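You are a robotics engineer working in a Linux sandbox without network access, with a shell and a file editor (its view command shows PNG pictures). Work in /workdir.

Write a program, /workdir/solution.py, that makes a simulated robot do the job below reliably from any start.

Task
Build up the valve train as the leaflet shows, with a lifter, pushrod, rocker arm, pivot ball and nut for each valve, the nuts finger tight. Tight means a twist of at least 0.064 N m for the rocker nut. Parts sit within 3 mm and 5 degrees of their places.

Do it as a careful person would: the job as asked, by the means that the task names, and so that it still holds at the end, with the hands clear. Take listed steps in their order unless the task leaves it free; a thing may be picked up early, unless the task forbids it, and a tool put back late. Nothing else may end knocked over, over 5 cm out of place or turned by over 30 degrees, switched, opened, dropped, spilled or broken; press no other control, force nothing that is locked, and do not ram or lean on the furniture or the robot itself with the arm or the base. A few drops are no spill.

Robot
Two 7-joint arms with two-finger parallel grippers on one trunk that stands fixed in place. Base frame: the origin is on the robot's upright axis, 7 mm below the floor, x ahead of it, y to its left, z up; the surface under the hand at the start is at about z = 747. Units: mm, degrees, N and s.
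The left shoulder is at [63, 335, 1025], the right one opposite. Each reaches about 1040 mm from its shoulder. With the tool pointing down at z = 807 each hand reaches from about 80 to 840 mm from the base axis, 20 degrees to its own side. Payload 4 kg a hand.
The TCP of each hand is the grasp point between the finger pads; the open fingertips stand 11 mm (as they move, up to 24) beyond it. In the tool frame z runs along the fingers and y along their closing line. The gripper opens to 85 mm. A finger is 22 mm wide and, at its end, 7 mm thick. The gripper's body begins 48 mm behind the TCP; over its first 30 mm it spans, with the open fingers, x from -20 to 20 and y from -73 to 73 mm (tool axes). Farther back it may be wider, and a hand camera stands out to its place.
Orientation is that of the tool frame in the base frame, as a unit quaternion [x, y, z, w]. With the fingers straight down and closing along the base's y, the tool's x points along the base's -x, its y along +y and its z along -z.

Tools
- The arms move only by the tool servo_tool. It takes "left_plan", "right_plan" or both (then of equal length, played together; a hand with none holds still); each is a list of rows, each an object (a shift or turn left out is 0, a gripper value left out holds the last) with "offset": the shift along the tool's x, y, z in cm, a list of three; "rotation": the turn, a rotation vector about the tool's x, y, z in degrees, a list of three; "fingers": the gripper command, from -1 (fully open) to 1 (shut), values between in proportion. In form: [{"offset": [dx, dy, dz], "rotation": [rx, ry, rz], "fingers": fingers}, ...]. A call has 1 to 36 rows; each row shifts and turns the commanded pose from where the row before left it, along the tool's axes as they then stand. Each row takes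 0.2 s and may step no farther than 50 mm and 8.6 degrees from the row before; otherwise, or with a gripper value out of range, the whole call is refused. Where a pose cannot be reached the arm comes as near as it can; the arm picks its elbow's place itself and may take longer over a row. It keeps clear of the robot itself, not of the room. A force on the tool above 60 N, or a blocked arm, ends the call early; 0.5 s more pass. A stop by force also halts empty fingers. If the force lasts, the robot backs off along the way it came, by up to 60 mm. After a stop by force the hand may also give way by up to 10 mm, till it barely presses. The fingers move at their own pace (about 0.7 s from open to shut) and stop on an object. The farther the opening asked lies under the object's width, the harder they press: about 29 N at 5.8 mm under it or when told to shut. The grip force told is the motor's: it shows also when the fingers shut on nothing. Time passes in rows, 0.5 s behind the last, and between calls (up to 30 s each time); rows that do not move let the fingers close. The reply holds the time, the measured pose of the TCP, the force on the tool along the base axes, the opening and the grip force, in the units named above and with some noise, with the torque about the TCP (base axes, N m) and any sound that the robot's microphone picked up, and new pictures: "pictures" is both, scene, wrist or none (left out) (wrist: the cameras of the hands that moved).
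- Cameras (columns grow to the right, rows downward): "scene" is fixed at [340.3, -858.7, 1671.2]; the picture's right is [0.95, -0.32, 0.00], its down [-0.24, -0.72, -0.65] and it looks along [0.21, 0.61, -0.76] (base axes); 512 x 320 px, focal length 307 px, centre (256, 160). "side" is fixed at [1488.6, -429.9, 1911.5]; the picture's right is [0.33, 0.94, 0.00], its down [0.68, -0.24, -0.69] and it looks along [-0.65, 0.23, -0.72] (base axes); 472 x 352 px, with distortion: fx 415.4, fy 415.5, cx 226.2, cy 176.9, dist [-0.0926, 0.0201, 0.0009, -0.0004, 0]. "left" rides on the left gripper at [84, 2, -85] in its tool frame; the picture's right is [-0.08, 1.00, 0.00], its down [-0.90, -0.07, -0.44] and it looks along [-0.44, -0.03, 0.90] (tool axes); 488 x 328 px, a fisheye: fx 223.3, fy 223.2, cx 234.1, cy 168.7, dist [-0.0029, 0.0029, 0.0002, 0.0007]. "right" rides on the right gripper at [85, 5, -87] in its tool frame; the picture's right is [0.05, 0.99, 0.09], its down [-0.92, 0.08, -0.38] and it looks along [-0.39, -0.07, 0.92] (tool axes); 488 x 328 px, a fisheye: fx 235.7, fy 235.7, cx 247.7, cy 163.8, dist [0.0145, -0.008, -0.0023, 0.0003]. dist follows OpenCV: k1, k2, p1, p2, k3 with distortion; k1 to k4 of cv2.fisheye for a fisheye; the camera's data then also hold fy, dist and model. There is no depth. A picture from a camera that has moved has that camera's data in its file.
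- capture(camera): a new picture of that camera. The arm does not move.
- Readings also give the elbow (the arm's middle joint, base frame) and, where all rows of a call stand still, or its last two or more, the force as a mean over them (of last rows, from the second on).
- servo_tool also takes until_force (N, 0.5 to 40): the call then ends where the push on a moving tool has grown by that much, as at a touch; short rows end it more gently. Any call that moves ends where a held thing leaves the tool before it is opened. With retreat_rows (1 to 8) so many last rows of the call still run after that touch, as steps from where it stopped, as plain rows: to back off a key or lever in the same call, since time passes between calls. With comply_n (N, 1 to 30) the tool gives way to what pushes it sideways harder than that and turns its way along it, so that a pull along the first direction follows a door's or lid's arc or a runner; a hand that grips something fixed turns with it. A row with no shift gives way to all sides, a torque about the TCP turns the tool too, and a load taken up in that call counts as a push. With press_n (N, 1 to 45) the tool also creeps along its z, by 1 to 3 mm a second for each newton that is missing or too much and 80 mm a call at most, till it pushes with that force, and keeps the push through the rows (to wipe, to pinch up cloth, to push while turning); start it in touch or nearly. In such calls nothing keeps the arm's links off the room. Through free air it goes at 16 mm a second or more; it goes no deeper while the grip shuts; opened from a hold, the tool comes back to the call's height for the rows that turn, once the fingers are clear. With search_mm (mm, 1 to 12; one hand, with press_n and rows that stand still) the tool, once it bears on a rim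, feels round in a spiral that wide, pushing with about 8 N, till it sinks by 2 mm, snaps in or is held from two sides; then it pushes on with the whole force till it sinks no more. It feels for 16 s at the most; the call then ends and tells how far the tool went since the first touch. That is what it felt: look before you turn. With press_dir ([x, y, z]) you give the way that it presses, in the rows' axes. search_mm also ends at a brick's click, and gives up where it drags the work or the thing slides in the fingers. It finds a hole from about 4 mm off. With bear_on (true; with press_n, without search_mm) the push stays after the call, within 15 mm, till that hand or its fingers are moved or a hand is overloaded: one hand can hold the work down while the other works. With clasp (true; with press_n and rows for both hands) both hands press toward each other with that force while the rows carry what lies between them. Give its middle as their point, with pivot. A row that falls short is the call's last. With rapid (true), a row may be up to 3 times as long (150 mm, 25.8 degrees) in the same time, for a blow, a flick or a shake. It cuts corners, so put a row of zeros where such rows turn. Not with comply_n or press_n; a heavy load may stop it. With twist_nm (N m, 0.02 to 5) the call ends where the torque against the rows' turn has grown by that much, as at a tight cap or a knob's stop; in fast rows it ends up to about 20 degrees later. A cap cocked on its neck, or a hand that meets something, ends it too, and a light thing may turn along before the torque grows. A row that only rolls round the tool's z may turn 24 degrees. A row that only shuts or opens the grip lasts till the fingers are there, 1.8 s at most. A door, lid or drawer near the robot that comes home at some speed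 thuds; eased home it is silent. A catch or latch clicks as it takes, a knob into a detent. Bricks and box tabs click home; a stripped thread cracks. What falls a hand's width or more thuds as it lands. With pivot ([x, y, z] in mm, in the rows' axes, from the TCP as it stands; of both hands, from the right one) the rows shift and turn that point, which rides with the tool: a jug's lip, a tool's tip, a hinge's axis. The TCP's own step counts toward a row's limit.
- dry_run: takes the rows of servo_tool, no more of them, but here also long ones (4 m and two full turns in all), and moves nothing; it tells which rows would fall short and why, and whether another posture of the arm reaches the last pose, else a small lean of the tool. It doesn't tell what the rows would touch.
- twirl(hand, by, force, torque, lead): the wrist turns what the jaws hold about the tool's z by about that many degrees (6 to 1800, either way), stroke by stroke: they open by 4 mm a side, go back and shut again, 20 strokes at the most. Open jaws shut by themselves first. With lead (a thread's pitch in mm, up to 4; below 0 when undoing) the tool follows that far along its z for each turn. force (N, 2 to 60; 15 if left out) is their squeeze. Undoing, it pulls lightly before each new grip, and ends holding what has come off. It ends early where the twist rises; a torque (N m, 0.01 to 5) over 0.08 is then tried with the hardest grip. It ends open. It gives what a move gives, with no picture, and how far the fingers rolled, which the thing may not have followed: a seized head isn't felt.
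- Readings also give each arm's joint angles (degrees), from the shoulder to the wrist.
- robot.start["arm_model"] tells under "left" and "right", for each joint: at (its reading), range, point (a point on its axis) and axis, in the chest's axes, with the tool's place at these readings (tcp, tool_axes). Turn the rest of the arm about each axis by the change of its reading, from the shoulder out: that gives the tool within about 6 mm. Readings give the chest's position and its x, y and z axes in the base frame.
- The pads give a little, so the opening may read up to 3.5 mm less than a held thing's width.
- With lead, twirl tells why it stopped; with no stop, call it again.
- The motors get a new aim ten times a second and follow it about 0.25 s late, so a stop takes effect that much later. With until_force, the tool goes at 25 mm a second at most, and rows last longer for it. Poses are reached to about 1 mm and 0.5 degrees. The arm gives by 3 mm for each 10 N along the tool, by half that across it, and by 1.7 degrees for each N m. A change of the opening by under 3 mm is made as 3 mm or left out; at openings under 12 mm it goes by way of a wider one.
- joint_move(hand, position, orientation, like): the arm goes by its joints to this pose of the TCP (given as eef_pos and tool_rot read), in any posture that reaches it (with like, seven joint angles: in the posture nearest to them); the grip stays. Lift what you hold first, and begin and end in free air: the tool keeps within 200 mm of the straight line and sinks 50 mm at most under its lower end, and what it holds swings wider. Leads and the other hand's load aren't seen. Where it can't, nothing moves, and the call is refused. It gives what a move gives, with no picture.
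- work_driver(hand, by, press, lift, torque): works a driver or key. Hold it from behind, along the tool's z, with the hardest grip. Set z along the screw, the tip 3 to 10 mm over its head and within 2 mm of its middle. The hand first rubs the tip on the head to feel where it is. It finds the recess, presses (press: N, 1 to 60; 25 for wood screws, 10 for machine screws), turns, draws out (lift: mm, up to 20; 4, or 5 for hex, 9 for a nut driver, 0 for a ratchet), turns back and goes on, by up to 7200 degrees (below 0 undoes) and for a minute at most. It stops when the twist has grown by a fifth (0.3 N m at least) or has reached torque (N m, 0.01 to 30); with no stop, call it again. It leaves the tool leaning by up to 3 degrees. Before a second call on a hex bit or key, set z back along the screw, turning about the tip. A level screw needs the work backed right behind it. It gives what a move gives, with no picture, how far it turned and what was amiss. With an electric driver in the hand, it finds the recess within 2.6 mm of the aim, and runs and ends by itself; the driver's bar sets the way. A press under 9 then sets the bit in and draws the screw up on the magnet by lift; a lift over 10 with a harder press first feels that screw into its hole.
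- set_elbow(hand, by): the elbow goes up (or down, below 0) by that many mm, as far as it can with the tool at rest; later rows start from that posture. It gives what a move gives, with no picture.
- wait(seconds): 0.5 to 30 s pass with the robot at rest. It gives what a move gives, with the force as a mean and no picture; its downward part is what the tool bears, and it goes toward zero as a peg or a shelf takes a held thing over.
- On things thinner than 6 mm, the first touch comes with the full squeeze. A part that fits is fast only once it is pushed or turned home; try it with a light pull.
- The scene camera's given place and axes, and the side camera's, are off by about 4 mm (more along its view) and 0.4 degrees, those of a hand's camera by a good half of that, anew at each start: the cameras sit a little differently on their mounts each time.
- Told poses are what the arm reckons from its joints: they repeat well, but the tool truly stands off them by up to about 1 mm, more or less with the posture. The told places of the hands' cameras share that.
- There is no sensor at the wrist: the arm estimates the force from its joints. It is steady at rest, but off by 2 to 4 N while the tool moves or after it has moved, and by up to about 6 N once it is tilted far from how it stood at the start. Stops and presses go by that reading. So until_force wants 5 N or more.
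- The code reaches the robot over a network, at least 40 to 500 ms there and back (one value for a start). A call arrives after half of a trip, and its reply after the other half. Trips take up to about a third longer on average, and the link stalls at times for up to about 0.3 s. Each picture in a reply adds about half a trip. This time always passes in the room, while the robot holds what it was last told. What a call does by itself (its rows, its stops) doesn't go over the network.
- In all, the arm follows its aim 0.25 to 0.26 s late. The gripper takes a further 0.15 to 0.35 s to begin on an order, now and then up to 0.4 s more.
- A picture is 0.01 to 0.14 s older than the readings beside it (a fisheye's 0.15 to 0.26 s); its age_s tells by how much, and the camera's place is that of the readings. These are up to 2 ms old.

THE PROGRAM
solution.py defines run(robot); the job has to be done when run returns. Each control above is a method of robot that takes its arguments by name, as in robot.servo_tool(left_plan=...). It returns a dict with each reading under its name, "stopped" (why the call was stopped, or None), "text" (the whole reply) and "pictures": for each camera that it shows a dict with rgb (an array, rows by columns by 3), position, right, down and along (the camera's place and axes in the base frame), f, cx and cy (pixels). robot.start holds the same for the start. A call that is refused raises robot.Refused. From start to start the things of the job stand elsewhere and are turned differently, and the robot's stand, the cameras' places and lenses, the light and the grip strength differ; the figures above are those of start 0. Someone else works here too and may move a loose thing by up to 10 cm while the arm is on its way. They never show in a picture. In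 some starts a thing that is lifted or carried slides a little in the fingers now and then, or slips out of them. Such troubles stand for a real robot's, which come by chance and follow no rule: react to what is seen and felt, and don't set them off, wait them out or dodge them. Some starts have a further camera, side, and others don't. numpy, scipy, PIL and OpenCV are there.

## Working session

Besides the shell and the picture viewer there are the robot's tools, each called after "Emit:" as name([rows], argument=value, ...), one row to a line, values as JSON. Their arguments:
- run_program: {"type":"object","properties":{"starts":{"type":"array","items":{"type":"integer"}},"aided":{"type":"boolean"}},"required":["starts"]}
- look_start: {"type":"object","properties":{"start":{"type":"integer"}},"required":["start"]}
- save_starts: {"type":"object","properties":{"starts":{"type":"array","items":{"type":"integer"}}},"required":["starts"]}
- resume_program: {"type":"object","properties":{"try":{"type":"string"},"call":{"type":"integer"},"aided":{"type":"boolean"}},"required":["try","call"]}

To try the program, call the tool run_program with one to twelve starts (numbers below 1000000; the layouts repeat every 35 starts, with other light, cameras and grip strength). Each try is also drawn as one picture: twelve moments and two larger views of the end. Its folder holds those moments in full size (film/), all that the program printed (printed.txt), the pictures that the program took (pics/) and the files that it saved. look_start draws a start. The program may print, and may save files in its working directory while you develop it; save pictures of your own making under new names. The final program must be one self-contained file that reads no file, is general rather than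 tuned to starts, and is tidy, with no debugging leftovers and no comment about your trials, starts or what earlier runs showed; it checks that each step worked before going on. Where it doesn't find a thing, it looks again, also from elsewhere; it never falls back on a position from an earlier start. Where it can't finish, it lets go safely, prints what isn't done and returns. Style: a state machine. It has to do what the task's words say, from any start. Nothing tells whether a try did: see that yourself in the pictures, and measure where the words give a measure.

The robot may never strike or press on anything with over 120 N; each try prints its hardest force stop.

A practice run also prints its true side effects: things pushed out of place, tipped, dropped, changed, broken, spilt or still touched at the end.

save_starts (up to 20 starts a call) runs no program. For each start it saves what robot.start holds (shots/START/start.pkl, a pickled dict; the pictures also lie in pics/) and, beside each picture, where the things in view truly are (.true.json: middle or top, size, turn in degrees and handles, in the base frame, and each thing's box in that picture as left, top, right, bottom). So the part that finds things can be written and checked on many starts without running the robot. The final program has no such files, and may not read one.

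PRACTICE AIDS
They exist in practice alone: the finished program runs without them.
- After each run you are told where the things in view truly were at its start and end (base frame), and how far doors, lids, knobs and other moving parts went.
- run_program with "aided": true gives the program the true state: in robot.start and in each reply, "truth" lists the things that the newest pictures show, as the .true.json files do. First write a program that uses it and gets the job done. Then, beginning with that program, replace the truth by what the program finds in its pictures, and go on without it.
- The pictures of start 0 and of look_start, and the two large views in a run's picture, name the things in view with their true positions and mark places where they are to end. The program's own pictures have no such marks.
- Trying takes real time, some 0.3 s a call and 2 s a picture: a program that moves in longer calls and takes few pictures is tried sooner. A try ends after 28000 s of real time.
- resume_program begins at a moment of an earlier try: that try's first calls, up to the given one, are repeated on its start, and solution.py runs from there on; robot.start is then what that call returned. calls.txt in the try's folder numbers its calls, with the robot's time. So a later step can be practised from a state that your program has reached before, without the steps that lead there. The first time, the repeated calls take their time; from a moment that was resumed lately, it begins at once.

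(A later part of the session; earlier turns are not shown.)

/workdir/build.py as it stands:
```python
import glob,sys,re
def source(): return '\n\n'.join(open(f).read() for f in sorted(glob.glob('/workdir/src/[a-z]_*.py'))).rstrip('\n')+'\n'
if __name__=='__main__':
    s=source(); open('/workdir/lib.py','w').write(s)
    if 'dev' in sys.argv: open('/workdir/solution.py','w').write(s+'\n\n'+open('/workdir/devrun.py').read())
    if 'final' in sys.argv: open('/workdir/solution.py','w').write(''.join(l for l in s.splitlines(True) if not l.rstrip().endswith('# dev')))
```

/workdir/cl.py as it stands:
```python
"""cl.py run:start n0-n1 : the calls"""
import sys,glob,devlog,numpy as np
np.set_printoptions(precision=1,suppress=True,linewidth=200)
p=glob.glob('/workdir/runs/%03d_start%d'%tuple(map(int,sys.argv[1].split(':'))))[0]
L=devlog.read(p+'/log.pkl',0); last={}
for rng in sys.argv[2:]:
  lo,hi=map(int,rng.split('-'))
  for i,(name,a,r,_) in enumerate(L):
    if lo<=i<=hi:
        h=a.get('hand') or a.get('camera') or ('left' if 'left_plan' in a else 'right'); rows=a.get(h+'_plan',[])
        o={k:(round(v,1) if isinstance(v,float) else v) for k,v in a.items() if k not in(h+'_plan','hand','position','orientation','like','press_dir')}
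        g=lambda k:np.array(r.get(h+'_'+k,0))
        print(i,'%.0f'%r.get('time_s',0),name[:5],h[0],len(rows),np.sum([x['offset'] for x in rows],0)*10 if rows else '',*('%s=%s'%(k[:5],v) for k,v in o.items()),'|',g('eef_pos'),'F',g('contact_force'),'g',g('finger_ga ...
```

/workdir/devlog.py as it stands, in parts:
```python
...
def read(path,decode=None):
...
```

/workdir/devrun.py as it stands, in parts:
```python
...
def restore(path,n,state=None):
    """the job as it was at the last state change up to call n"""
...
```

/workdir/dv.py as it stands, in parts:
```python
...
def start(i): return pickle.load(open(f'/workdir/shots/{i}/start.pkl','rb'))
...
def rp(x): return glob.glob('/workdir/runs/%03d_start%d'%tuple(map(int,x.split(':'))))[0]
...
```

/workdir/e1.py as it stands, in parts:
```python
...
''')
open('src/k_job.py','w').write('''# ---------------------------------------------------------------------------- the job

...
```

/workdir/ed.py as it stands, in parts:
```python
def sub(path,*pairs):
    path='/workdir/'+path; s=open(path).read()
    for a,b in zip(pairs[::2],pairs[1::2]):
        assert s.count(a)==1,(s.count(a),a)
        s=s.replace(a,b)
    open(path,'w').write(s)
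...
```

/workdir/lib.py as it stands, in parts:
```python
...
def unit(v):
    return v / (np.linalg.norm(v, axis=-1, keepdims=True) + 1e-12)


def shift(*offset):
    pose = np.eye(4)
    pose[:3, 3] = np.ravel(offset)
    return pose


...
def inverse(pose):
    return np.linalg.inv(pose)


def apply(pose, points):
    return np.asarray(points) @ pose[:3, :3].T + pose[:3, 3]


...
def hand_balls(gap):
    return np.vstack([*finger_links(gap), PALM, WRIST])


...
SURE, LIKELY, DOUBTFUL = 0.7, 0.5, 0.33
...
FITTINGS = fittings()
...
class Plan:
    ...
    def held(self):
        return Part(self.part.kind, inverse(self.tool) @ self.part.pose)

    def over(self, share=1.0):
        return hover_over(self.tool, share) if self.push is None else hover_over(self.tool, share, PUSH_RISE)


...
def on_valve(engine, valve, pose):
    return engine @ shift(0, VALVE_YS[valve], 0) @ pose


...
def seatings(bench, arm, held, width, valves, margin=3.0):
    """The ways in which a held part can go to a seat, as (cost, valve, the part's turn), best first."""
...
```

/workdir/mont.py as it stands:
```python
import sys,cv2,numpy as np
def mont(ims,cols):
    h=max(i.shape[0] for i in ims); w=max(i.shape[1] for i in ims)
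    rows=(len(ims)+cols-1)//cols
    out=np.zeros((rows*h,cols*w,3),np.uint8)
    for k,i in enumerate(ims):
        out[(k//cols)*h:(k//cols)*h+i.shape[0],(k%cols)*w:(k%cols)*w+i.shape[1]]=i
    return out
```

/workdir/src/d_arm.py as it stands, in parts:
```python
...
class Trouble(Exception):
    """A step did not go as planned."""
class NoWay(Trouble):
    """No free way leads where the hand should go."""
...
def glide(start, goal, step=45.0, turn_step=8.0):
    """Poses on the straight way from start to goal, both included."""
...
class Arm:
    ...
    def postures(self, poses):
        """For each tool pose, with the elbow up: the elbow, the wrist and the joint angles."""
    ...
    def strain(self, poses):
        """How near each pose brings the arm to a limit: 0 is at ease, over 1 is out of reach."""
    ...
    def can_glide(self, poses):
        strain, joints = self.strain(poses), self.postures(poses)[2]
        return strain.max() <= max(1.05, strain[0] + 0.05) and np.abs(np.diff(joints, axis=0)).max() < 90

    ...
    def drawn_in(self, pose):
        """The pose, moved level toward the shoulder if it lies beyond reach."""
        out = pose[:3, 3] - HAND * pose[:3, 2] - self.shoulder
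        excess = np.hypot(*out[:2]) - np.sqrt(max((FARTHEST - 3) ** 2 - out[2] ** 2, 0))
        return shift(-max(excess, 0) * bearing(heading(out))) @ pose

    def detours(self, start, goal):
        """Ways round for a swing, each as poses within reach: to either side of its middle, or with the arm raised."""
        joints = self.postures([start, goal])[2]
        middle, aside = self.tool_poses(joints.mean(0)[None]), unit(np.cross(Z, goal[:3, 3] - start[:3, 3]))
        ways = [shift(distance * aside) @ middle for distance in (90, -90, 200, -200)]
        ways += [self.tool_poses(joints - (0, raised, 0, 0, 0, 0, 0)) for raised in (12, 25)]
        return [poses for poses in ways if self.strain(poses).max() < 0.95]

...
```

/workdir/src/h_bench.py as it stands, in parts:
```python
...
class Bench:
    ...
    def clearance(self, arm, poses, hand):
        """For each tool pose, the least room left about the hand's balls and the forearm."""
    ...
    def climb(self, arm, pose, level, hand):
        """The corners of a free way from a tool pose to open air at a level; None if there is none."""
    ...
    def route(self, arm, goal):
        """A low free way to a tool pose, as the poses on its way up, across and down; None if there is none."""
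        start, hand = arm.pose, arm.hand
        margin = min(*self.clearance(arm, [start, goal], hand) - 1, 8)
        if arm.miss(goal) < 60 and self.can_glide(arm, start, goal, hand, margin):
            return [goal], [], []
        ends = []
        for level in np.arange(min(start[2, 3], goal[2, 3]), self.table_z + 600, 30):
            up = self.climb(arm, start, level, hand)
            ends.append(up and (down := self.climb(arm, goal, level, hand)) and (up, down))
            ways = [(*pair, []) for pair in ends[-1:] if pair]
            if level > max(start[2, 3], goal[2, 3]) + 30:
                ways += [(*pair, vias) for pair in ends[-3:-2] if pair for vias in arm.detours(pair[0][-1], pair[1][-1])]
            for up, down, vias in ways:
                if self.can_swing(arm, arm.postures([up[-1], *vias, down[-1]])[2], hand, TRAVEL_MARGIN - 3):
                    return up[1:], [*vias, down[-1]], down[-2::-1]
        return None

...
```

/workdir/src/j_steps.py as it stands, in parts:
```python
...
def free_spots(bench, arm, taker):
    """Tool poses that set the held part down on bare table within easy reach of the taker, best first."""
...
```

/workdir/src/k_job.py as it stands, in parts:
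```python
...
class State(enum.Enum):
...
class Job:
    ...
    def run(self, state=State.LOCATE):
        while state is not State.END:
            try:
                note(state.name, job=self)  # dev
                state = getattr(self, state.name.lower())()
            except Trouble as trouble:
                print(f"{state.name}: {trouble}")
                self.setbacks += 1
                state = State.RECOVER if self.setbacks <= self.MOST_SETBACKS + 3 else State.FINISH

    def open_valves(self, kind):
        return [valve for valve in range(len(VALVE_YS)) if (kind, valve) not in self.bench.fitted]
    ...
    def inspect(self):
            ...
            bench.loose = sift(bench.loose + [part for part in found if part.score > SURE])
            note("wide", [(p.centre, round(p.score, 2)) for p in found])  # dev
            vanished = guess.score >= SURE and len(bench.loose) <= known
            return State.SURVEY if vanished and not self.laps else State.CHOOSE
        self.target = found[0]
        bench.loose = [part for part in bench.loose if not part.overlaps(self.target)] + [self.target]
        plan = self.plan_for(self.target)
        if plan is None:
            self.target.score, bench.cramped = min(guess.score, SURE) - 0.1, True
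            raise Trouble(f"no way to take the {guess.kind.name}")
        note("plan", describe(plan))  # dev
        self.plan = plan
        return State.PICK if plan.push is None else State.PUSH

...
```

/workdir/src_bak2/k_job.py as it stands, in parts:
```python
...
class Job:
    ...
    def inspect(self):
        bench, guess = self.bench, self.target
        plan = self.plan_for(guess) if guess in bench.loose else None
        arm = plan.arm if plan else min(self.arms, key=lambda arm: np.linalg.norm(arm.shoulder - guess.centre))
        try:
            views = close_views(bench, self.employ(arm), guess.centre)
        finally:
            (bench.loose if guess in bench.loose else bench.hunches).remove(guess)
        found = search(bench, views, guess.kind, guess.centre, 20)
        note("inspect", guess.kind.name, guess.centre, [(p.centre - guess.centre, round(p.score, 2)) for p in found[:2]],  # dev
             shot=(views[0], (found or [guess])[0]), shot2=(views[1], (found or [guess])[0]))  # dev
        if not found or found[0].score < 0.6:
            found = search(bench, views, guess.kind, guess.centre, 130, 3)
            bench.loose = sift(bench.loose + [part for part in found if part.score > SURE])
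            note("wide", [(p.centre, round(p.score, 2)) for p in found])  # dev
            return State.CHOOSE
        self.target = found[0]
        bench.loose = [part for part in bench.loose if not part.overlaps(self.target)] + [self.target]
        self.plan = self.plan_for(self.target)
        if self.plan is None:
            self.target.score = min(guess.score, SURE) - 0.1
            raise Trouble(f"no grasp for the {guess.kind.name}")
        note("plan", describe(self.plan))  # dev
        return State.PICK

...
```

View /workdir/runs/021_start34/film.png

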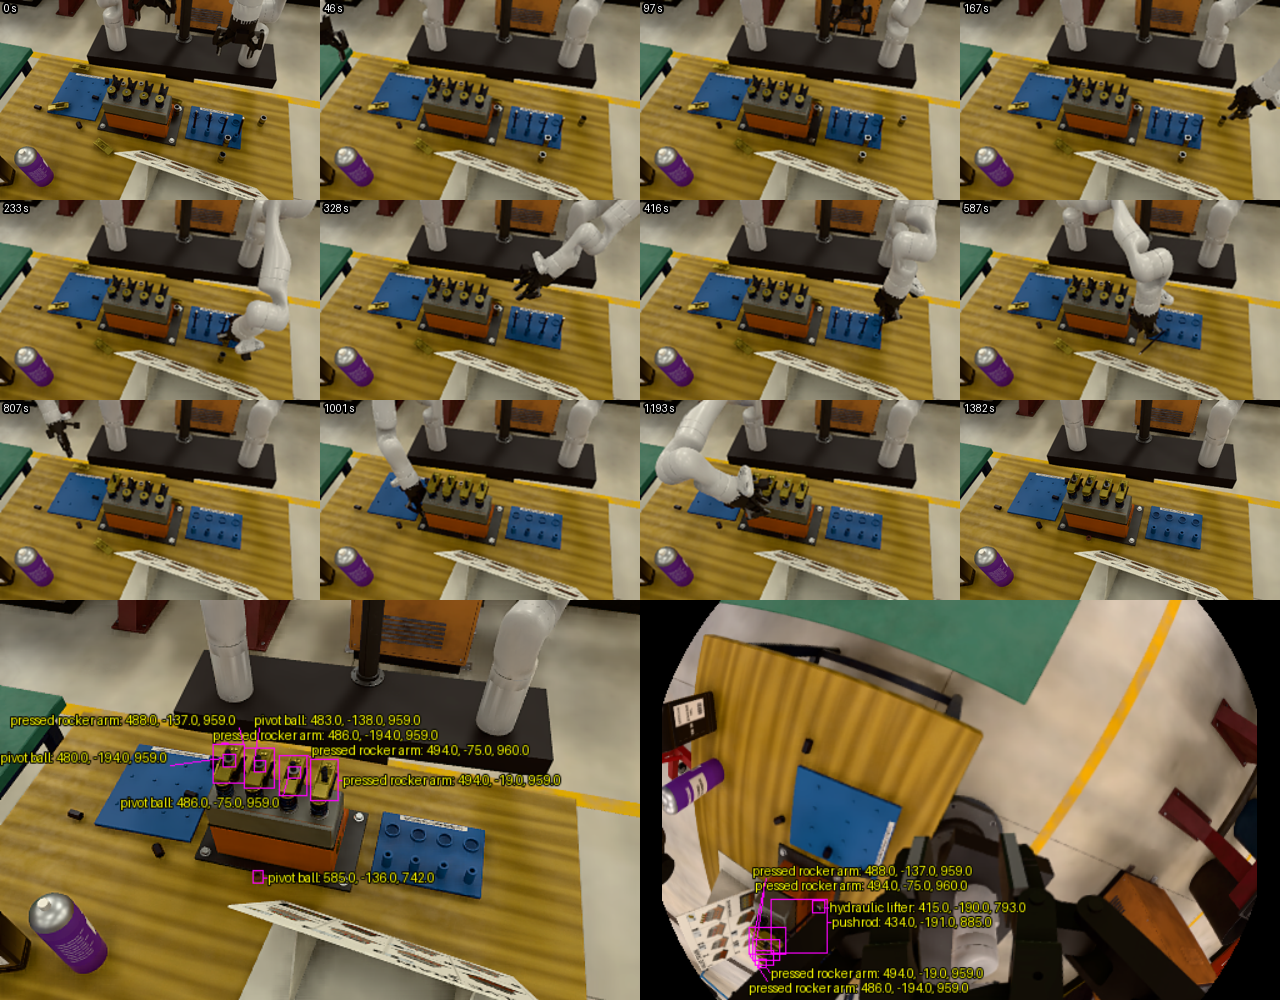

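```bash
cd /workdir && cat src/d_arm.py; cat dv.py
```

```text
# ---------------------------------------------------------------------------- the arms

UPPER_ARM, FOREARM, HAND = 420.8, 314.3, 309.5
NEAREST, FARTHEST = 265.0, 728.0
ROWS_PER_CALL = 36


class Trouble(Exception):
    """A step did not go as planned."""


class NoWay(Trouble):
    """No free way leads where the hand should go."""


class Link:
    """The robot, with its newest readings."""

    def __init__(self, robot):
        self.robot = robot
        self.readings = dict(robot.start)

    def call(self, control, **arguments):
        try:
            reply = getattr(self.robot, control)(**arguments)
        except self.robot.Refused as refusal:
            raise Trouble(f"{control} was refused: {refusal}") from refusal
        self.readings.update(reply)
        return reply


def glide(start, goal, step=45.0, turn_step=8.0):
    """Poses on the straight way from start to goal, both included."""
    way, rotation = goal[:3, 3] - start[:3, 3], rotation_between(start, goal)
    count = np.ceil(max(1, np.linalg.norm(way) / step, np.linalg.norm(rotation) / turn_step))
    share = np.linspace(0, 1, int(count) + 1)[:, None]
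    poses = np.tile(start, (len(share), 1, 1))
    poses[:, :3, 3] += share * way
    poses[:, :3, :3] = start[:3, :3] @ Rotation.from_rotvec(share * rotation, degrees=True).as_matrix()
    return poses


class Arm:
    """One arm with its gripper and camera. Joint angles count the same way on both arms."""

    def __init__(self, link, side):
        self.link, self.side = link, side
        self.mount = Mount()
        self.held = self.unreached = None
        model = link.readings["arm_model"][side]
        self.shoulder = np.array([*model["point"][0][:2], 0]) + link.readings["chest position"]
        mirror = np.sign(np.dot(model["axis"][6], model["tool_axes"][2]))
        self.signs = np.array([-mirror, 1, mirror, 1, mirror, 1, mirror])
        self.first_view = View(link.readings["pictures"][side], self.mount, self.pose)
        self.camera = inverse(self.pose) @ self.first_view.told

    def reading(self, name):
        return np.array(self.link.readings[f"{self.side}_{name}"], float)

    @property
    def pose(self):
        return shift(self.reading("eef_pos")) @ turn(Rotation.from_quat(self.reading("tool_rot")).as_rotvec(True))

    @property
    def gap(self):
        return float(self.reading("finger_gap"))

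    @property
    def joints(self):
        return self.signs * self.reading("joint angles")

    @property
    def hand(self):
        """Balls that cover the hand and the part that it holds."""
        own = hand_balls(round(self.gap))
        return np.vstack([own, self.held.balls]) if self.held else own

    def postures(self, poses):
        """For each tool pose, with the elbow up: the elbow, the wrist and the joint angles."""
        poses = np.reshape(poses, (-1, 4, 4))
        wrist = poses[:, :3, 3] - HAND * poses[:, :3, 2]
        span = np.clip(np.linalg.norm(wrist - self.shoulder, axis=1, keepdims=True), NEAREST - 15, FARTHEST + 5)
        out = unit(wrist - self.shoulder)
        rise = np.arccos((UPPER_ARM ** 2 + span ** 2 - FOREARM ** 2) / (2 * UPPER_ARM * span))
        upper = np.cos(rise) * out + np.sin(rise) * unit(Z - out[:, 2:] * out)
        along, across = unit(span * out - UPPER_ARM * upper), unit(np.cross(Z, out))
        bend = np.stack([np.cross(across, along), across, along], 1) @ poses[:, :3, :3]
        angles = (np.arctan2(out[:, 1], out[:, 0]), np.arccos(out[:, 2:]) - rise, np.zeros(len(poses)),
                  np.arccos((upper * along).sum(1)), np.arctan2(bend[:, 1, 2], bend[:, 0, 2]),
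                  np.arccos(np.clip(bend[:, 2, 2], -1, 1)), np.arctan2(-bend[:, 2, 1], bend[:, 2, 0]))
        return self.shoulder + UPPER_ARM * upper, wrist, np.degrees(np.column_stack(angles))

    def tool_poses(self, joints):
        upper = Rotation.from_euler("ZYZ", joints[:, :3], degrees=True)
        fore = upper * Rotation.from_rotvec(joints[:, 3:4] * Y, degrees=True)
        hand = fore * Rotation.from_euler("ZYZ", joints[:, 4:] + 180 * Z, degrees=True)
        poses = np.tile(np.eye(4), (len(joints), 1, 1))
        poses[:, :3, :3] = hand.as_matrix()
        poses[:, :3, 3] = self.shoulder + upper.apply(UPPER_ARM * Z) + fore.apply(FOREARM * Z) + hand.apply(HAND * Z)
        return poses

    def strain(self, poses):
        """How near each pose brings the arm to a limit: 0 is at ease, over 1 is out of reach."""
        _, wrist, joints = self.postures(poses)
        span, out = (np.linalg.norm((wrist - self.shoulder)[:, :axes], axis=1) for axes in (3, 2))
        swing, _, _, _, twist, bend, roll = np.abs(joints).T
        spare = [(FARTHEST - span) / 30, (span - NEAREST) / 50, (out - 130) / 100, (130 - swing) / 30,
                 (140 - twist) / 50, (bend - 10) / 12, (113 - bend) / 10, (165 - roll) / 30]
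        return np.maximum(1 - np.min(spare, axis=0), 0)

    def can_glide(self, poses):
        strain, joints = self.strain(poses), self.postures(poses)[2]
        return strain.max() <= max(1.05, strain[0] + 0.05) and np.abs(np.diff(joints, axis=0)).max() < 90

    def sweep(self, start, goal):
        """The tool's poses while the joints go evenly from one set of angles to another."""
        count = np.abs((goal - start) / (1.2, 1.2, 2, 2, 3, 3, 6)).max()
        return self.tool_poses(np.linspace(start, goal, 2 * int(count / 2) + 3))

    def drawn_in(self, pose):
        """The pose, moved level toward the shoulder if it lies beyond reach."""
        out = pose[:3, 3] - HAND * pose[:3, 2] - self.shoulder
        excess = np.hypot(*out[:2]) - np.sqrt(max((FARTHEST - 3) ** 2 - out[2] ** 2, 0))
        return shift(-max(excess, 0) * bearing(heading(out))) @ pose

    def detours(self, start, goal):
        """Ways round for a swing, each as poses within reach: to either side of its middle, or with the arm raised."""
        joints = self.postures([start, goal])[2]
        middle, aside = self.tool_poses(joints.mean(0)[None]), unit(np.cross(Z, goal[:3, 3] - start[:3, 3]))
        ways = [shift(distance * aside) @ middle for distance in (90, -90, 200, -200)]
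        ways += [self.tool_poses(joints - (0, raised, 0, 0, 0, 0, 0)) for raised in (12, 25)]
        return [poses for poses in ways if self.strain(poses).max() < 0.95]

    def swing(self, goal, joints=None):
        """Goes to a pose by the joints, in stages where the way bulges; tells whether the robot found a way."""
        if self.miss(goal) < 5:
            return True
        joints = self.postures(goal)[2][0] if joints is None else joints
        way = self.sweep(self.joints, joints)
        bulge = way[:, :3, 3] - np.linspace(way[0, :3, 3], way[-1, :3, 3], len(way))
        if np.abs(bulge).max() > 120 or way[:, 2, 3].min() < way[[0, -1], 2, 3].min() - 30:
            return self.swing(way[len(way) // 2], (self.joints + joints) / 2) and self.swing(goal, joints)
        try:
            reply = self.link.call("joint_move", hand=self.side, position=goal[:3, 3].tolist(),
                                   orientation=Rotation.from_matrix(goal[:3, :3]).as_quat().tolist(),
                                   like=(self.signs * joints).tolist())
        except Trouble:
            note("swing refused", self.pose[:3, 3], goal[:3, 3], self.joints, joints)  # dev
            return False
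        self.unreached = None
        self.check_arrival(goal, reply)
        return True

    def follow(self, poses, gap=None, rest=0, **options):
        """Moves through the poses, of which the first is the present one, then rests for some rows.

        Rows count from the pose last asked for, so one that the arm did not reach is taken back first.
        """
        if len(poses) and self.unreached is not None:
            poses = [*glide(self.unreached, poses[0])[:-1], *poses]
        rows = [{"offset": list(a[:3, :3].T @ (b[:3, 3] - a[:3, 3]) / 10), "rotation": list(rotation_between(a, b))}
                for a, b in zip(poses, poses[1:])] + [{"offset": [0, 0, 0]} for _ in range(rest)]
        if gap is not None:
            rows[0]["fingers"] = 1 - 2 * gap / OPEN
        for first in range(0, len(rows), ROWS_PER_CALL):
            last = first + ROWS_PER_CALL >= len(rows)
            extras = {name: value for name, value in options.items() if last or name != "pictures"}
            reply = self.link.call("servo_tool", **{f"{self.side}_plan": rows[first:first + ROWS_PER_CALL]}, **extras)
            if reply["stopped"]:
                self.unreached = None
                return reply
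        if len(poses):
            self.unreached = poses[-1] if self.miss(poses[-1]) > 3 else None
        return reply

    def move(self, *goals, step=25.0, **options):
        """Goes straight from pose to pose through free air."""
        poses = [self.pose]
        for goal in goals:
            if not np.allclose(goal, poses[-1]):
                poses += list(glide(poses[-1], goal, step)[1:])
        if len(poses) > 1:
            self.check_arrival(goals[-1], self.follow(poses, **options))

    def settle(self, goal):
        """Closes in on a nearby pose."""
        for tolerance in 0.4, 1.0:
            if self.miss(goal) > tolerance:
                self.move(goal, step=10, rest=1)

    def feel(self, goal, step=1.0, force=5.0):
        """Moves slowly toward a pose, and tells whether a touch came first."""
        return bool(self.follow(glide(self.pose, goal, step, step), until_force=force)["stopped"])

    def open_to(self, gap):
        self.follow([], gap=gap, rest=2)

    def miss(self, goal):
        """How far the tool is from a pose, a degree counting as a millimetre."""
        return max(np.linalg.norm(goal[:3, 3] - self.pose[:3, 3]), np.linalg.norm(rotation_between(self.pose, goal)))

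    def check_arrival(self, goal, reply):
        if reply["stopped"] or self.miss(goal) > 10:
            raise Trouble(f"the {self.side} hand fell short: {reply['stopped']}")

    def look(self):
        reply = self.follow([], rest=2, pictures="wrist")
        if self.side not in reply["pictures"]:
            reply = self.link.call("capture", camera=self.side)
        view = View(reply["pictures"][self.side], self.mount, self.pose)
        mask_fingers(view, round(self.gap))
        return view
"""dev helpers"""
import pickle,glob,json,time,sys,os
import build; open('/workdir/lib.py','w').write(build.source()+open('/workdir/devrun.py').read())
from lib import *
import lib
from mont import mont
np.set_printoptions(precision=2,suppress=True,linewidth=190)
def start(i): return pickle.load(open(f'/workdir/shots/{i}/start.pkl','rb'))
def draw(view,items,s=2,g=.7,centre=None,half=None,size=None):
    im=view.rgb[...,::-1]; o=np.zeros(2)
    im=im*(0.6+0.4*view.clear[...,None]).astype(np.float32)
    if centre is not None:
        c=np.round(view.project(np.array(centre,float))); o=c-half; s=size/(2*half)
        im=cv2.warpAffine(im,np.array([[1,0,-o[0]],[0,1,-o[1]]]),(2*half,2*half))
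    im=cv2.resize(im,None,fx=s,fy=s,interpolation=cv2.INTER_CUBIC); im=(255*(np.clip(im,0,255)/255.)**g).astype(np.uint8).copy()
    for k,it in enumerate(items):
        shape,pose=it[:2]; col=it[2] if len(it)>2 else (0,255,0)
        p=shape.outline(apply(inverse(pose),view.pose[:3,3]))[0] if hasattr(shape,'outline') else shape
        for uv in view.project(apply(pose,p)):
            q=(uv-o+.5)*s-.5
            if np.abs(q).max()<1e4: cv2.circle(im,(int(round(q[0])),int(round(q[1]))),1,col,-1)
    return im
def label(im,t): cv2.putText(im,str(t),(3,14),0,.45,(0,0,0),3); cv2.putText(im,str(t),(3,14),0,.45,(0,255,255),1); return im
def truth(i):
    seen={}
    for f in glob.glob(f'/workdir/shots/{i}/pics/*.true.json'):
        d=json.load(open(f)); d=d if isinstance(d,list) else d.get('things',d)
        for t in d: seen[(t['name'],tuple(t['centre']))]=t
    return list(seen.values())
import devlog
def tool_pose(d,h):
    T=shift(d[h+'_eef_pos']);T[:3,:3]=Rotation.from_quat(d[h+'_tool_rot']).as_matrix();return T
def load_views(path,n=None):
    L=devlog.read(path+'/log.pkl'); M={h:Mount() for h in('left','right')}; V=[]; last={}
    for i,(name,a,r,_) in enumerate(L):
        last.update(r)
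        for h,p in r.get('pictures',{}).items():
            if h in M and (n is None or len(V)<n):
                v=View(p,M[h],tool_pose(last,h)); v.side=h; v.call=i; v.gap=last[h+'_finger_gap']
                if i==0: M[h].correct(spot_pads([v]))
                mask_fingers(v,round(v.gap)); V.append(v)
    return L,M,V
SURV={int(p.split('start')[1]):p for p in sorted(glob.glob('/workdir/runs/01[2-5]_start*'))}
def survey(i):
    """calibrated survey views and engine"""
    f=f'/workdir/cache/s{i}.pkl'
    if not os.path.exists(f):
        L,M,V=load_views(SURV[i],18)
        E,sc=spot_engine(V[:2]+[View(L[0][2]['pictures']['scene'],Mount())],740)
        for h in M: M[h].correct(spot_pads([v for v in V if v.side==h]))
        for v in V: v.clear=v.lit.copy(); mask_fingers(v,85)
        E=calibrate(V,E,(10,8,6,4,3,2,2,1.5))
        pickle.dump((E,{h:M[h].error for h in M}),open(f,'wb'))
    E,err=pickle.load(open(f,'rb')); L,M,V=load_views(SURV[i],18)
    for h in M: M[h].correct(err[h])
    for v in V: v.clear=v.lit.copy(); mask_fingers(v,85)
    return V,E
def scene(i):
    V,E=survey(i); tb=Table(V,E)
    for v in V: v.screens=tb.screens
    return V,tb
def nearest_truth(T,p):
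    c=[t for t in T if p.kind.name in t['name']]
    if not c: return None,99
    t=min(c,key=lambda t:np.linalg.norm(p.centre-t['centre'])); return t,np.linalg.norm(p.centre-t['centre'])
def crop(V,p,size=128,k=0,mm=None,over=True,g=.8):
    vs=best_views(V,p.core+5*Z,k+1) or V; v=vs[-1]; mm=mm or p.kind.shape.high.max()*1.2+14
    return draw(v,[(p.kind.shape,p.pose)]*over,centre=p.centre,half=int(mm*230/np.linalg.norm(v.eye-p.centre)),size=size,g=g)
class FakeRobot:
    def __init__(s,d): s.start=d
def bench_of(i):
    V,tb=scene(i); b=Bench(tb.engine); b.table=tb
    P=[settled(tb,Part(KINDS[k],p,s)) for k,p,s in pickle.load(open(f'/workdir/cache/p{i}.pkl','rb'))]
    b.loose=[p for k in KINDS for p in [q for q in P if q.kind is k][:4] if p.score>.48]
    link=Link(FakeRobot(start(i))); return V,b,[Arm(link,s) for s in('left','right')]
def rp(x): return glob.glob('/workdir/runs/%03d_start%d'%tuple(map(int,x.split(':'))))[0]
def view_of(r):
    m=Mount(); m.correct(r['err']); m.wood=r['wood']; v=View(dict(r['pic'],rgb=cv2.imdecode(r['pic']['rgb'],1)),m,r['tool']); v.clear=cv2.imdecode(r['clear'],0); return v
```

```bash
cd /workdir && cat > t35.py <<'EOF'
from dv import *
job,st,L=restore(rp('21:34'),557,'FIT')
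b,arm=job.bench,job.arm
print(st,b.cramped,arm.pose,arm.gap,arm.strain(arm.pose),b.clearance(arm,arm.pose,arm.hand),b.clearance(arm,arm.pose,hand_balls(21)))
pose,hand=arm.pose,arm.hand
def dbg(pose):
  for level in np.arange(pose[2,3],b.table_z+600,60):
    outward = unit(b.engine[:3, 0]) * np.sign(apply(inverse(b.engine), pose[:3, 3])[0])
    out=[]
    for porch in pose, pose @ shift(-40 * Z), pose @ shift(-90 * Z), shift(60 * outward) @ pose:
        top = arm.drawn_in(shift(0, 0, level - porch[2, 3]) @ porch) if level > porch[2, 3] else porch
        c=b.clearance(arm, [pose, porch, top], hand) - 1
        out.append('%s %d%d %.0f %.0f'%(c.round(),arm.can_glide(glide(pose,porch,10,4)),arm.can_glide(glide(porch,top,10,4)),b.clearance(arm,glide(pose,porch,10,4),hand).min(),b.clearance(arm,glide(porch,top,10,4),hand).min()))
    print(round(level),*out,sep=' | ')
dbg(pose); print(); dbg(job.plan.over())
print(arm.joints, arm.postures(pose)[2])
EOF
python t35.py; python cl.py 21:34 543-558
```

```text
State.FIT False [[   0.82   -0.31   -0.48  580.2 ]
 [  -0.26   -0.95    0.16 -141.3 ]
 [  -0.5    -0.01   -0.87  779.7 ]
 [   0.      0.      0.      1.  ]] 20.7 [0.] [-2.89] [2.25]
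780 | [-4. -4. -4.] 11 -3 -3 | [-4. 15. 15.] 11 -3 16 | [-4. 15. 15.] 01 -3 16 | [-4. -6. -6.] 01 -5 -5
840 | [-4. -4. -4.] 11 -3 -3 | [-4. 15. 15.] 11 -3 16 | [-4. 15. 15.] 01 -3 16 | [-4. -6. 15.] 01 -5 -5
900 | [-4. -4. -4.] 11 -3 -3 | [-4. 15. 15.] 11 -3 16 | [-4. 15. 15.] 00 -3 16 | [-4. -6. 15.] 01 -5 -5
960 | [-4. -4. 14.] 10 -3 -3 | [-4. 15. 15.] 10 -3 13 | [-4. 15. 15.] 00 -3 16 | [-4. -6. 15.] 00 -5 -5
1020 | [-4. -4. 15.] 10 -3 -7 | [-4. 15. 15.] 10 -3 3 | [-4. 15. 15.] 00 -3 16 | [-4. -6. 15.] 00 -5 -5
1080 | [-4. -4. 15.] 10 -3 -18 | [-4. 15. 15.] 10 -3 -5 | [-4. 15. 15.] 00 -3 15 | [-4. -6. 15.] 00 -5 -5
1140 | [-4. -4. 15.] 10 -3 -26 | [-4. 15. 15.] 10 -3 -11 | [-4. 15. 15.] 00 -3 12 | [-4. -6. 15.] 00 -5 -5
1200 | [-4. -4. 15.] 10 -3 -34 | [-4. 15. 15.] 10 -3 -17 | [-4. 15. 15.] 00 -3 8 | [-4. -6. 15.] 00 -5 -5
1260 | [-4. -4. 15.] 10 -3 -39 | [-4. 15. 15.] 10 -3 -23 | [-4. 15. 15.] 00 -3 4 | [-4. -6. 15.] 00 -5 -7
1320 | [-4. -4. 15.] 10 -3 -41 | [-4. 15. 15.] 10 -3 -28 | [-4. 15. 15.] 00 -3 -2 | [-4. -6. 15.] 00 -5 -15

813 | [15. 15. 15.] 11 16 16 | [15. 15. 15.] 11 16 16 | [15. 15. 15.] 01 16 16 | [15. -2. -2.] 01 -1 -1
873 | [15. 15. 15.] 11 16 16 | [15. 15. 15.] 10 16 16 | [15. 15. 15.] 01 16 16 | [15. -2. 15.] 01 -1 -1
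933 | [15. 15. 15.] 10 16 16 | [15. 15. 15.] 10 16 16 | [15. 15. 15.] 00 16 16 | [15. -2. 15.] 01 -1 -1
993 | [15. 15. 15.] 10 16 8 | [15. 15. 15.] 10 16 16 | [15. 15. 15.] 00 16 16 | [15. -2. 15.] 01 -1 -1
1053 | [15. 15. 15.] 10 16 0 | [15. 15. 15.] 10 16 14 | [15. 15. 15.] 00 16 16 | [15. -2. 15.] 00 -1 -1
1113 | [15. 15. 15.] 10 16 -8 | [15. 15. 15.] 10 16 11 | [15. 15. 15.] 00 16 16 | [15. -2. 15.] 00 -1 -1
1173 | [15. 15. 15.] 10 16 -14 | [15. 15. 15.] 10 16 7 | [15. 15. 15.] 00 16 16 | [15. -2. 15.] 00 -1 -1
1233 | [15. 15. 15.] 10 16 -18 | [15. 15. 15.] 10 16 2 | [15. 15. 15.] 00 16 16 | [15. -2. 15.] 00 -1 -1
1293 | [15. 15. 15.] 10 16 -24 | [15. 15. 15.] 10 16 -3 | [15. 15. 15.] 00 16 16 | [15. -2. 15.] 00 -1 -1
[11.8 69.2 -0.3 44.5 14.8 92.8 26.7] [[11.82 69.38  0.   44.18 14.67 92.92 26.97]]
543 1285 servo r 2 [0 0 0] pictu=wrist | [ 614.6 -158.3  827.8] F [ 0.7  4.  -0.8] g 0.0 
544 1289 servo r 2 [0 0 0] | [ 614.6 -158.2  827.7] F [ 0.4  4.8 -0.7] g 27.9 
545 1290 joint r 0  | [ 641.6 -151.5  952.6] F [ 0.4  3.5 -0.8] g 27.9 
546 1297 joint r 0  | [ 632.7 -143.   935.3] F [2.5 3.3 0.3] g 27.9 
547 1299 joint r 0  | [ 602.1 -148.3  813.1] F [-1.6  3.1  0.3] g 27.9 
548 1299 servo r 1 [0.2 0.  0.2] | [ 602.2 -148.2  813. ] F [-1.5  3.2  0. ] g 27.9 
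549 1300 servo r 2 [0 0 0] pictu=wrist | [ 602.3 -148.2  813.1] F [-1.7  3.1  0.1] g 27.9 
550 1301 servo r 1 [-0.2 -0.1  9.5] | [ 597.1 -146.6  804.4] F [ 0.   1.5 -0.8] g 27.9 
551 1303 servo r 7 [ 0.4 -0.2 30.2] until=8 | [ 584.  -143.2  778.5] F [-0.3  4.1  0.7] g 27.9 
552 1304 servo r 2 [-0.6 -1.   6.9] | [ 580.4 -140.1  772.5] F [ 0.2  1.2 -1. ] g 27.9 
553 1305 servo r 2 [ 0.2  0.9 -0.5] | [ 580.7 -141.5  772.7] F [-0.4  2.7 -0.6] g 27.9 
554 1307 servo r 7 [ 2.8 -0.4  5.5] until=5.0 | [ 580.9 -140.9  770.6] F [-0.7  1.  -0.2] g 27.9 stopped in row 7 (right hand): the force on the to
555 1308 servo r 2 [0.1 0.2 0.8] | [ 580.4 -140.9  770.6] F [0.5 2.3 0.9] g 27.9 
556 1310 servo r 2 [0 0 0] | [ 580.1 -141.4  771.2] F [0.7 1.3 1.8] g 20.7 
557 1310 servo r 1 [-5.  -0.1 -8.6] | [ 580.2 -141.3  779.7] F [ 0.4  1.5 -2.1] g 20.7 
558 1313 servo r 2 [0 0 0] | [ 580.3 -141.1  779.8] F [-0.6  1.9 -1.9] g 20.7 
```

```bash
cd /workdir && cat ed.py && python - <<'EOF'
from ed import *
import re
p='/workdir/src/h_bench.py'; s=open(p).read()
old=s[s.index("        ends = []\n"):s.index("            for up, down, vias in ways:")]
new='''        ends = [(None, None)]
        for level in np.arange(min(start[2, 3], goal[2, 3]), self.table_z + 600, 30):
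            ends.append([self.climb(arm, pose, level, hand) or lower for pose, lower in zip((start, goal), ends[-1])])
            ways = [(up, down, []) for up, down in ends[-1:] if up and down]
            if level > max(start[2, 3], goal[2, 3]) + 30:
                ways += [(up, down, vias) for up, down in ends[-3:-2] if up and down
                         for vias in arm.detours(up[-1], down[-1])]
'''
open(p,'w').write(s.replace(old,new))
EOF
cat > t35.py <<'EOF'
from dv import *
job,st,L=restore(rp('21:34'),557,'FIT')
b,arm=job.bench,job.arm
valve,width=job.plan.valve,job.plan.width
stations = on_valve(b.engine, valve, FITTINGS[arm.held.kind].stations)
goals = [stations[0] @ spin @ inverse(arm.held.pose) for _, _, spin in itertools.islice(seatings(b, arm, arm.held, width, [valve], 1.0), 5)]
for g in goals[:2]+list(itertools.islice(free_spots(b,arm,arm),2)):
    t=time.time(); w=b.route(arm,g); print(g[:3,3],time.time()-t, w and [[p[:3,3].round() for p in x] for x in w])
EOF
python t35.py
```

```text
def sub(path,*pairs):
    path='/workdir/'+path; s=open(path).read()
    for a,b in zip(pairs[::2],pairs[1::2]):
        assert s.count(a)==1,(s.count(a),a)
        s=s.replace(a,b)
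    open(path,'w').write(s)
def between(path,a,b,new):
    path='/workdir/'+path; s=open(path).read(); i=s.index(a); j=len(s) if b is None else s.index(b,i+1)
    open(path,'w').write(s[:i]+new+s[j:])
[ 473.56  -18.12 1020.03] 0.2850973606109619 [[array([ 599., -148.,  814.]), array([ 599., -148.,  900.])], [array([ 613., -145., 1020.]), array([ 444.,  -30., 1155.]), array([ 454.,  -17., 1055.])], [array([ 454.,  -17., 1055.]), array([ 474.,  -18., 1020.])]]
[ 474.33  -14.06 1020.03] 0.2792332172393799 [[array([ 599., -148.,  814.]), array([ 599., -148.,  900.])], [array([ 613., -145., 1020.]), array([ 446.,  -22., 1155.]), array([ 455.,   -8., 1055.])], [array([ 455.,   -8., 1055.]), array([ 474.,  -14., 1020.])]]
[330.34  72.24 767.95] 0.10330796241760254 [[array([ 599., -148.,  814.]), array([ 599., -148.,  814.])], [array([ 635., -141., 1072.]), array([ 378.,  118., 1035.]), array([348.,  82., 803.])], [array([348.,  82., 803.]), array([330.,  72., 768.])]]
[324.55  78.03 767.95] 0.10054159164428711 [[array([ 599., -148.,  814.]), array([ 599., -148.,  814.])], [array([ 635., -141., 1072.]), array([ 359.,  135., 1037.]), array([335.,  95., 803.])], [array([335.,  95., 803.]), array([325.,  78., 768.])]]
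```

```bash
cd /workdir && python - <<'EOF'
from ed import *
sub('src/k_job.py','''                self.setbacks += 1
                state = State.RECOVER''','''                self.setbacks += 1
                if isinstance(trouble, NoWay):
                    self.bench.cramped = True
                state = State.RECOVER''',
'''            self.target.score, bench.cramped = min(guess.score, SURE) - 0.1, True
            raise Trouble(f"no way''','''            self.target.score = min(guess.score, SURE) - 0.1
            raise NoWay(f"no way''')
EOF
python build.py dev
```

```text
(no output)
```

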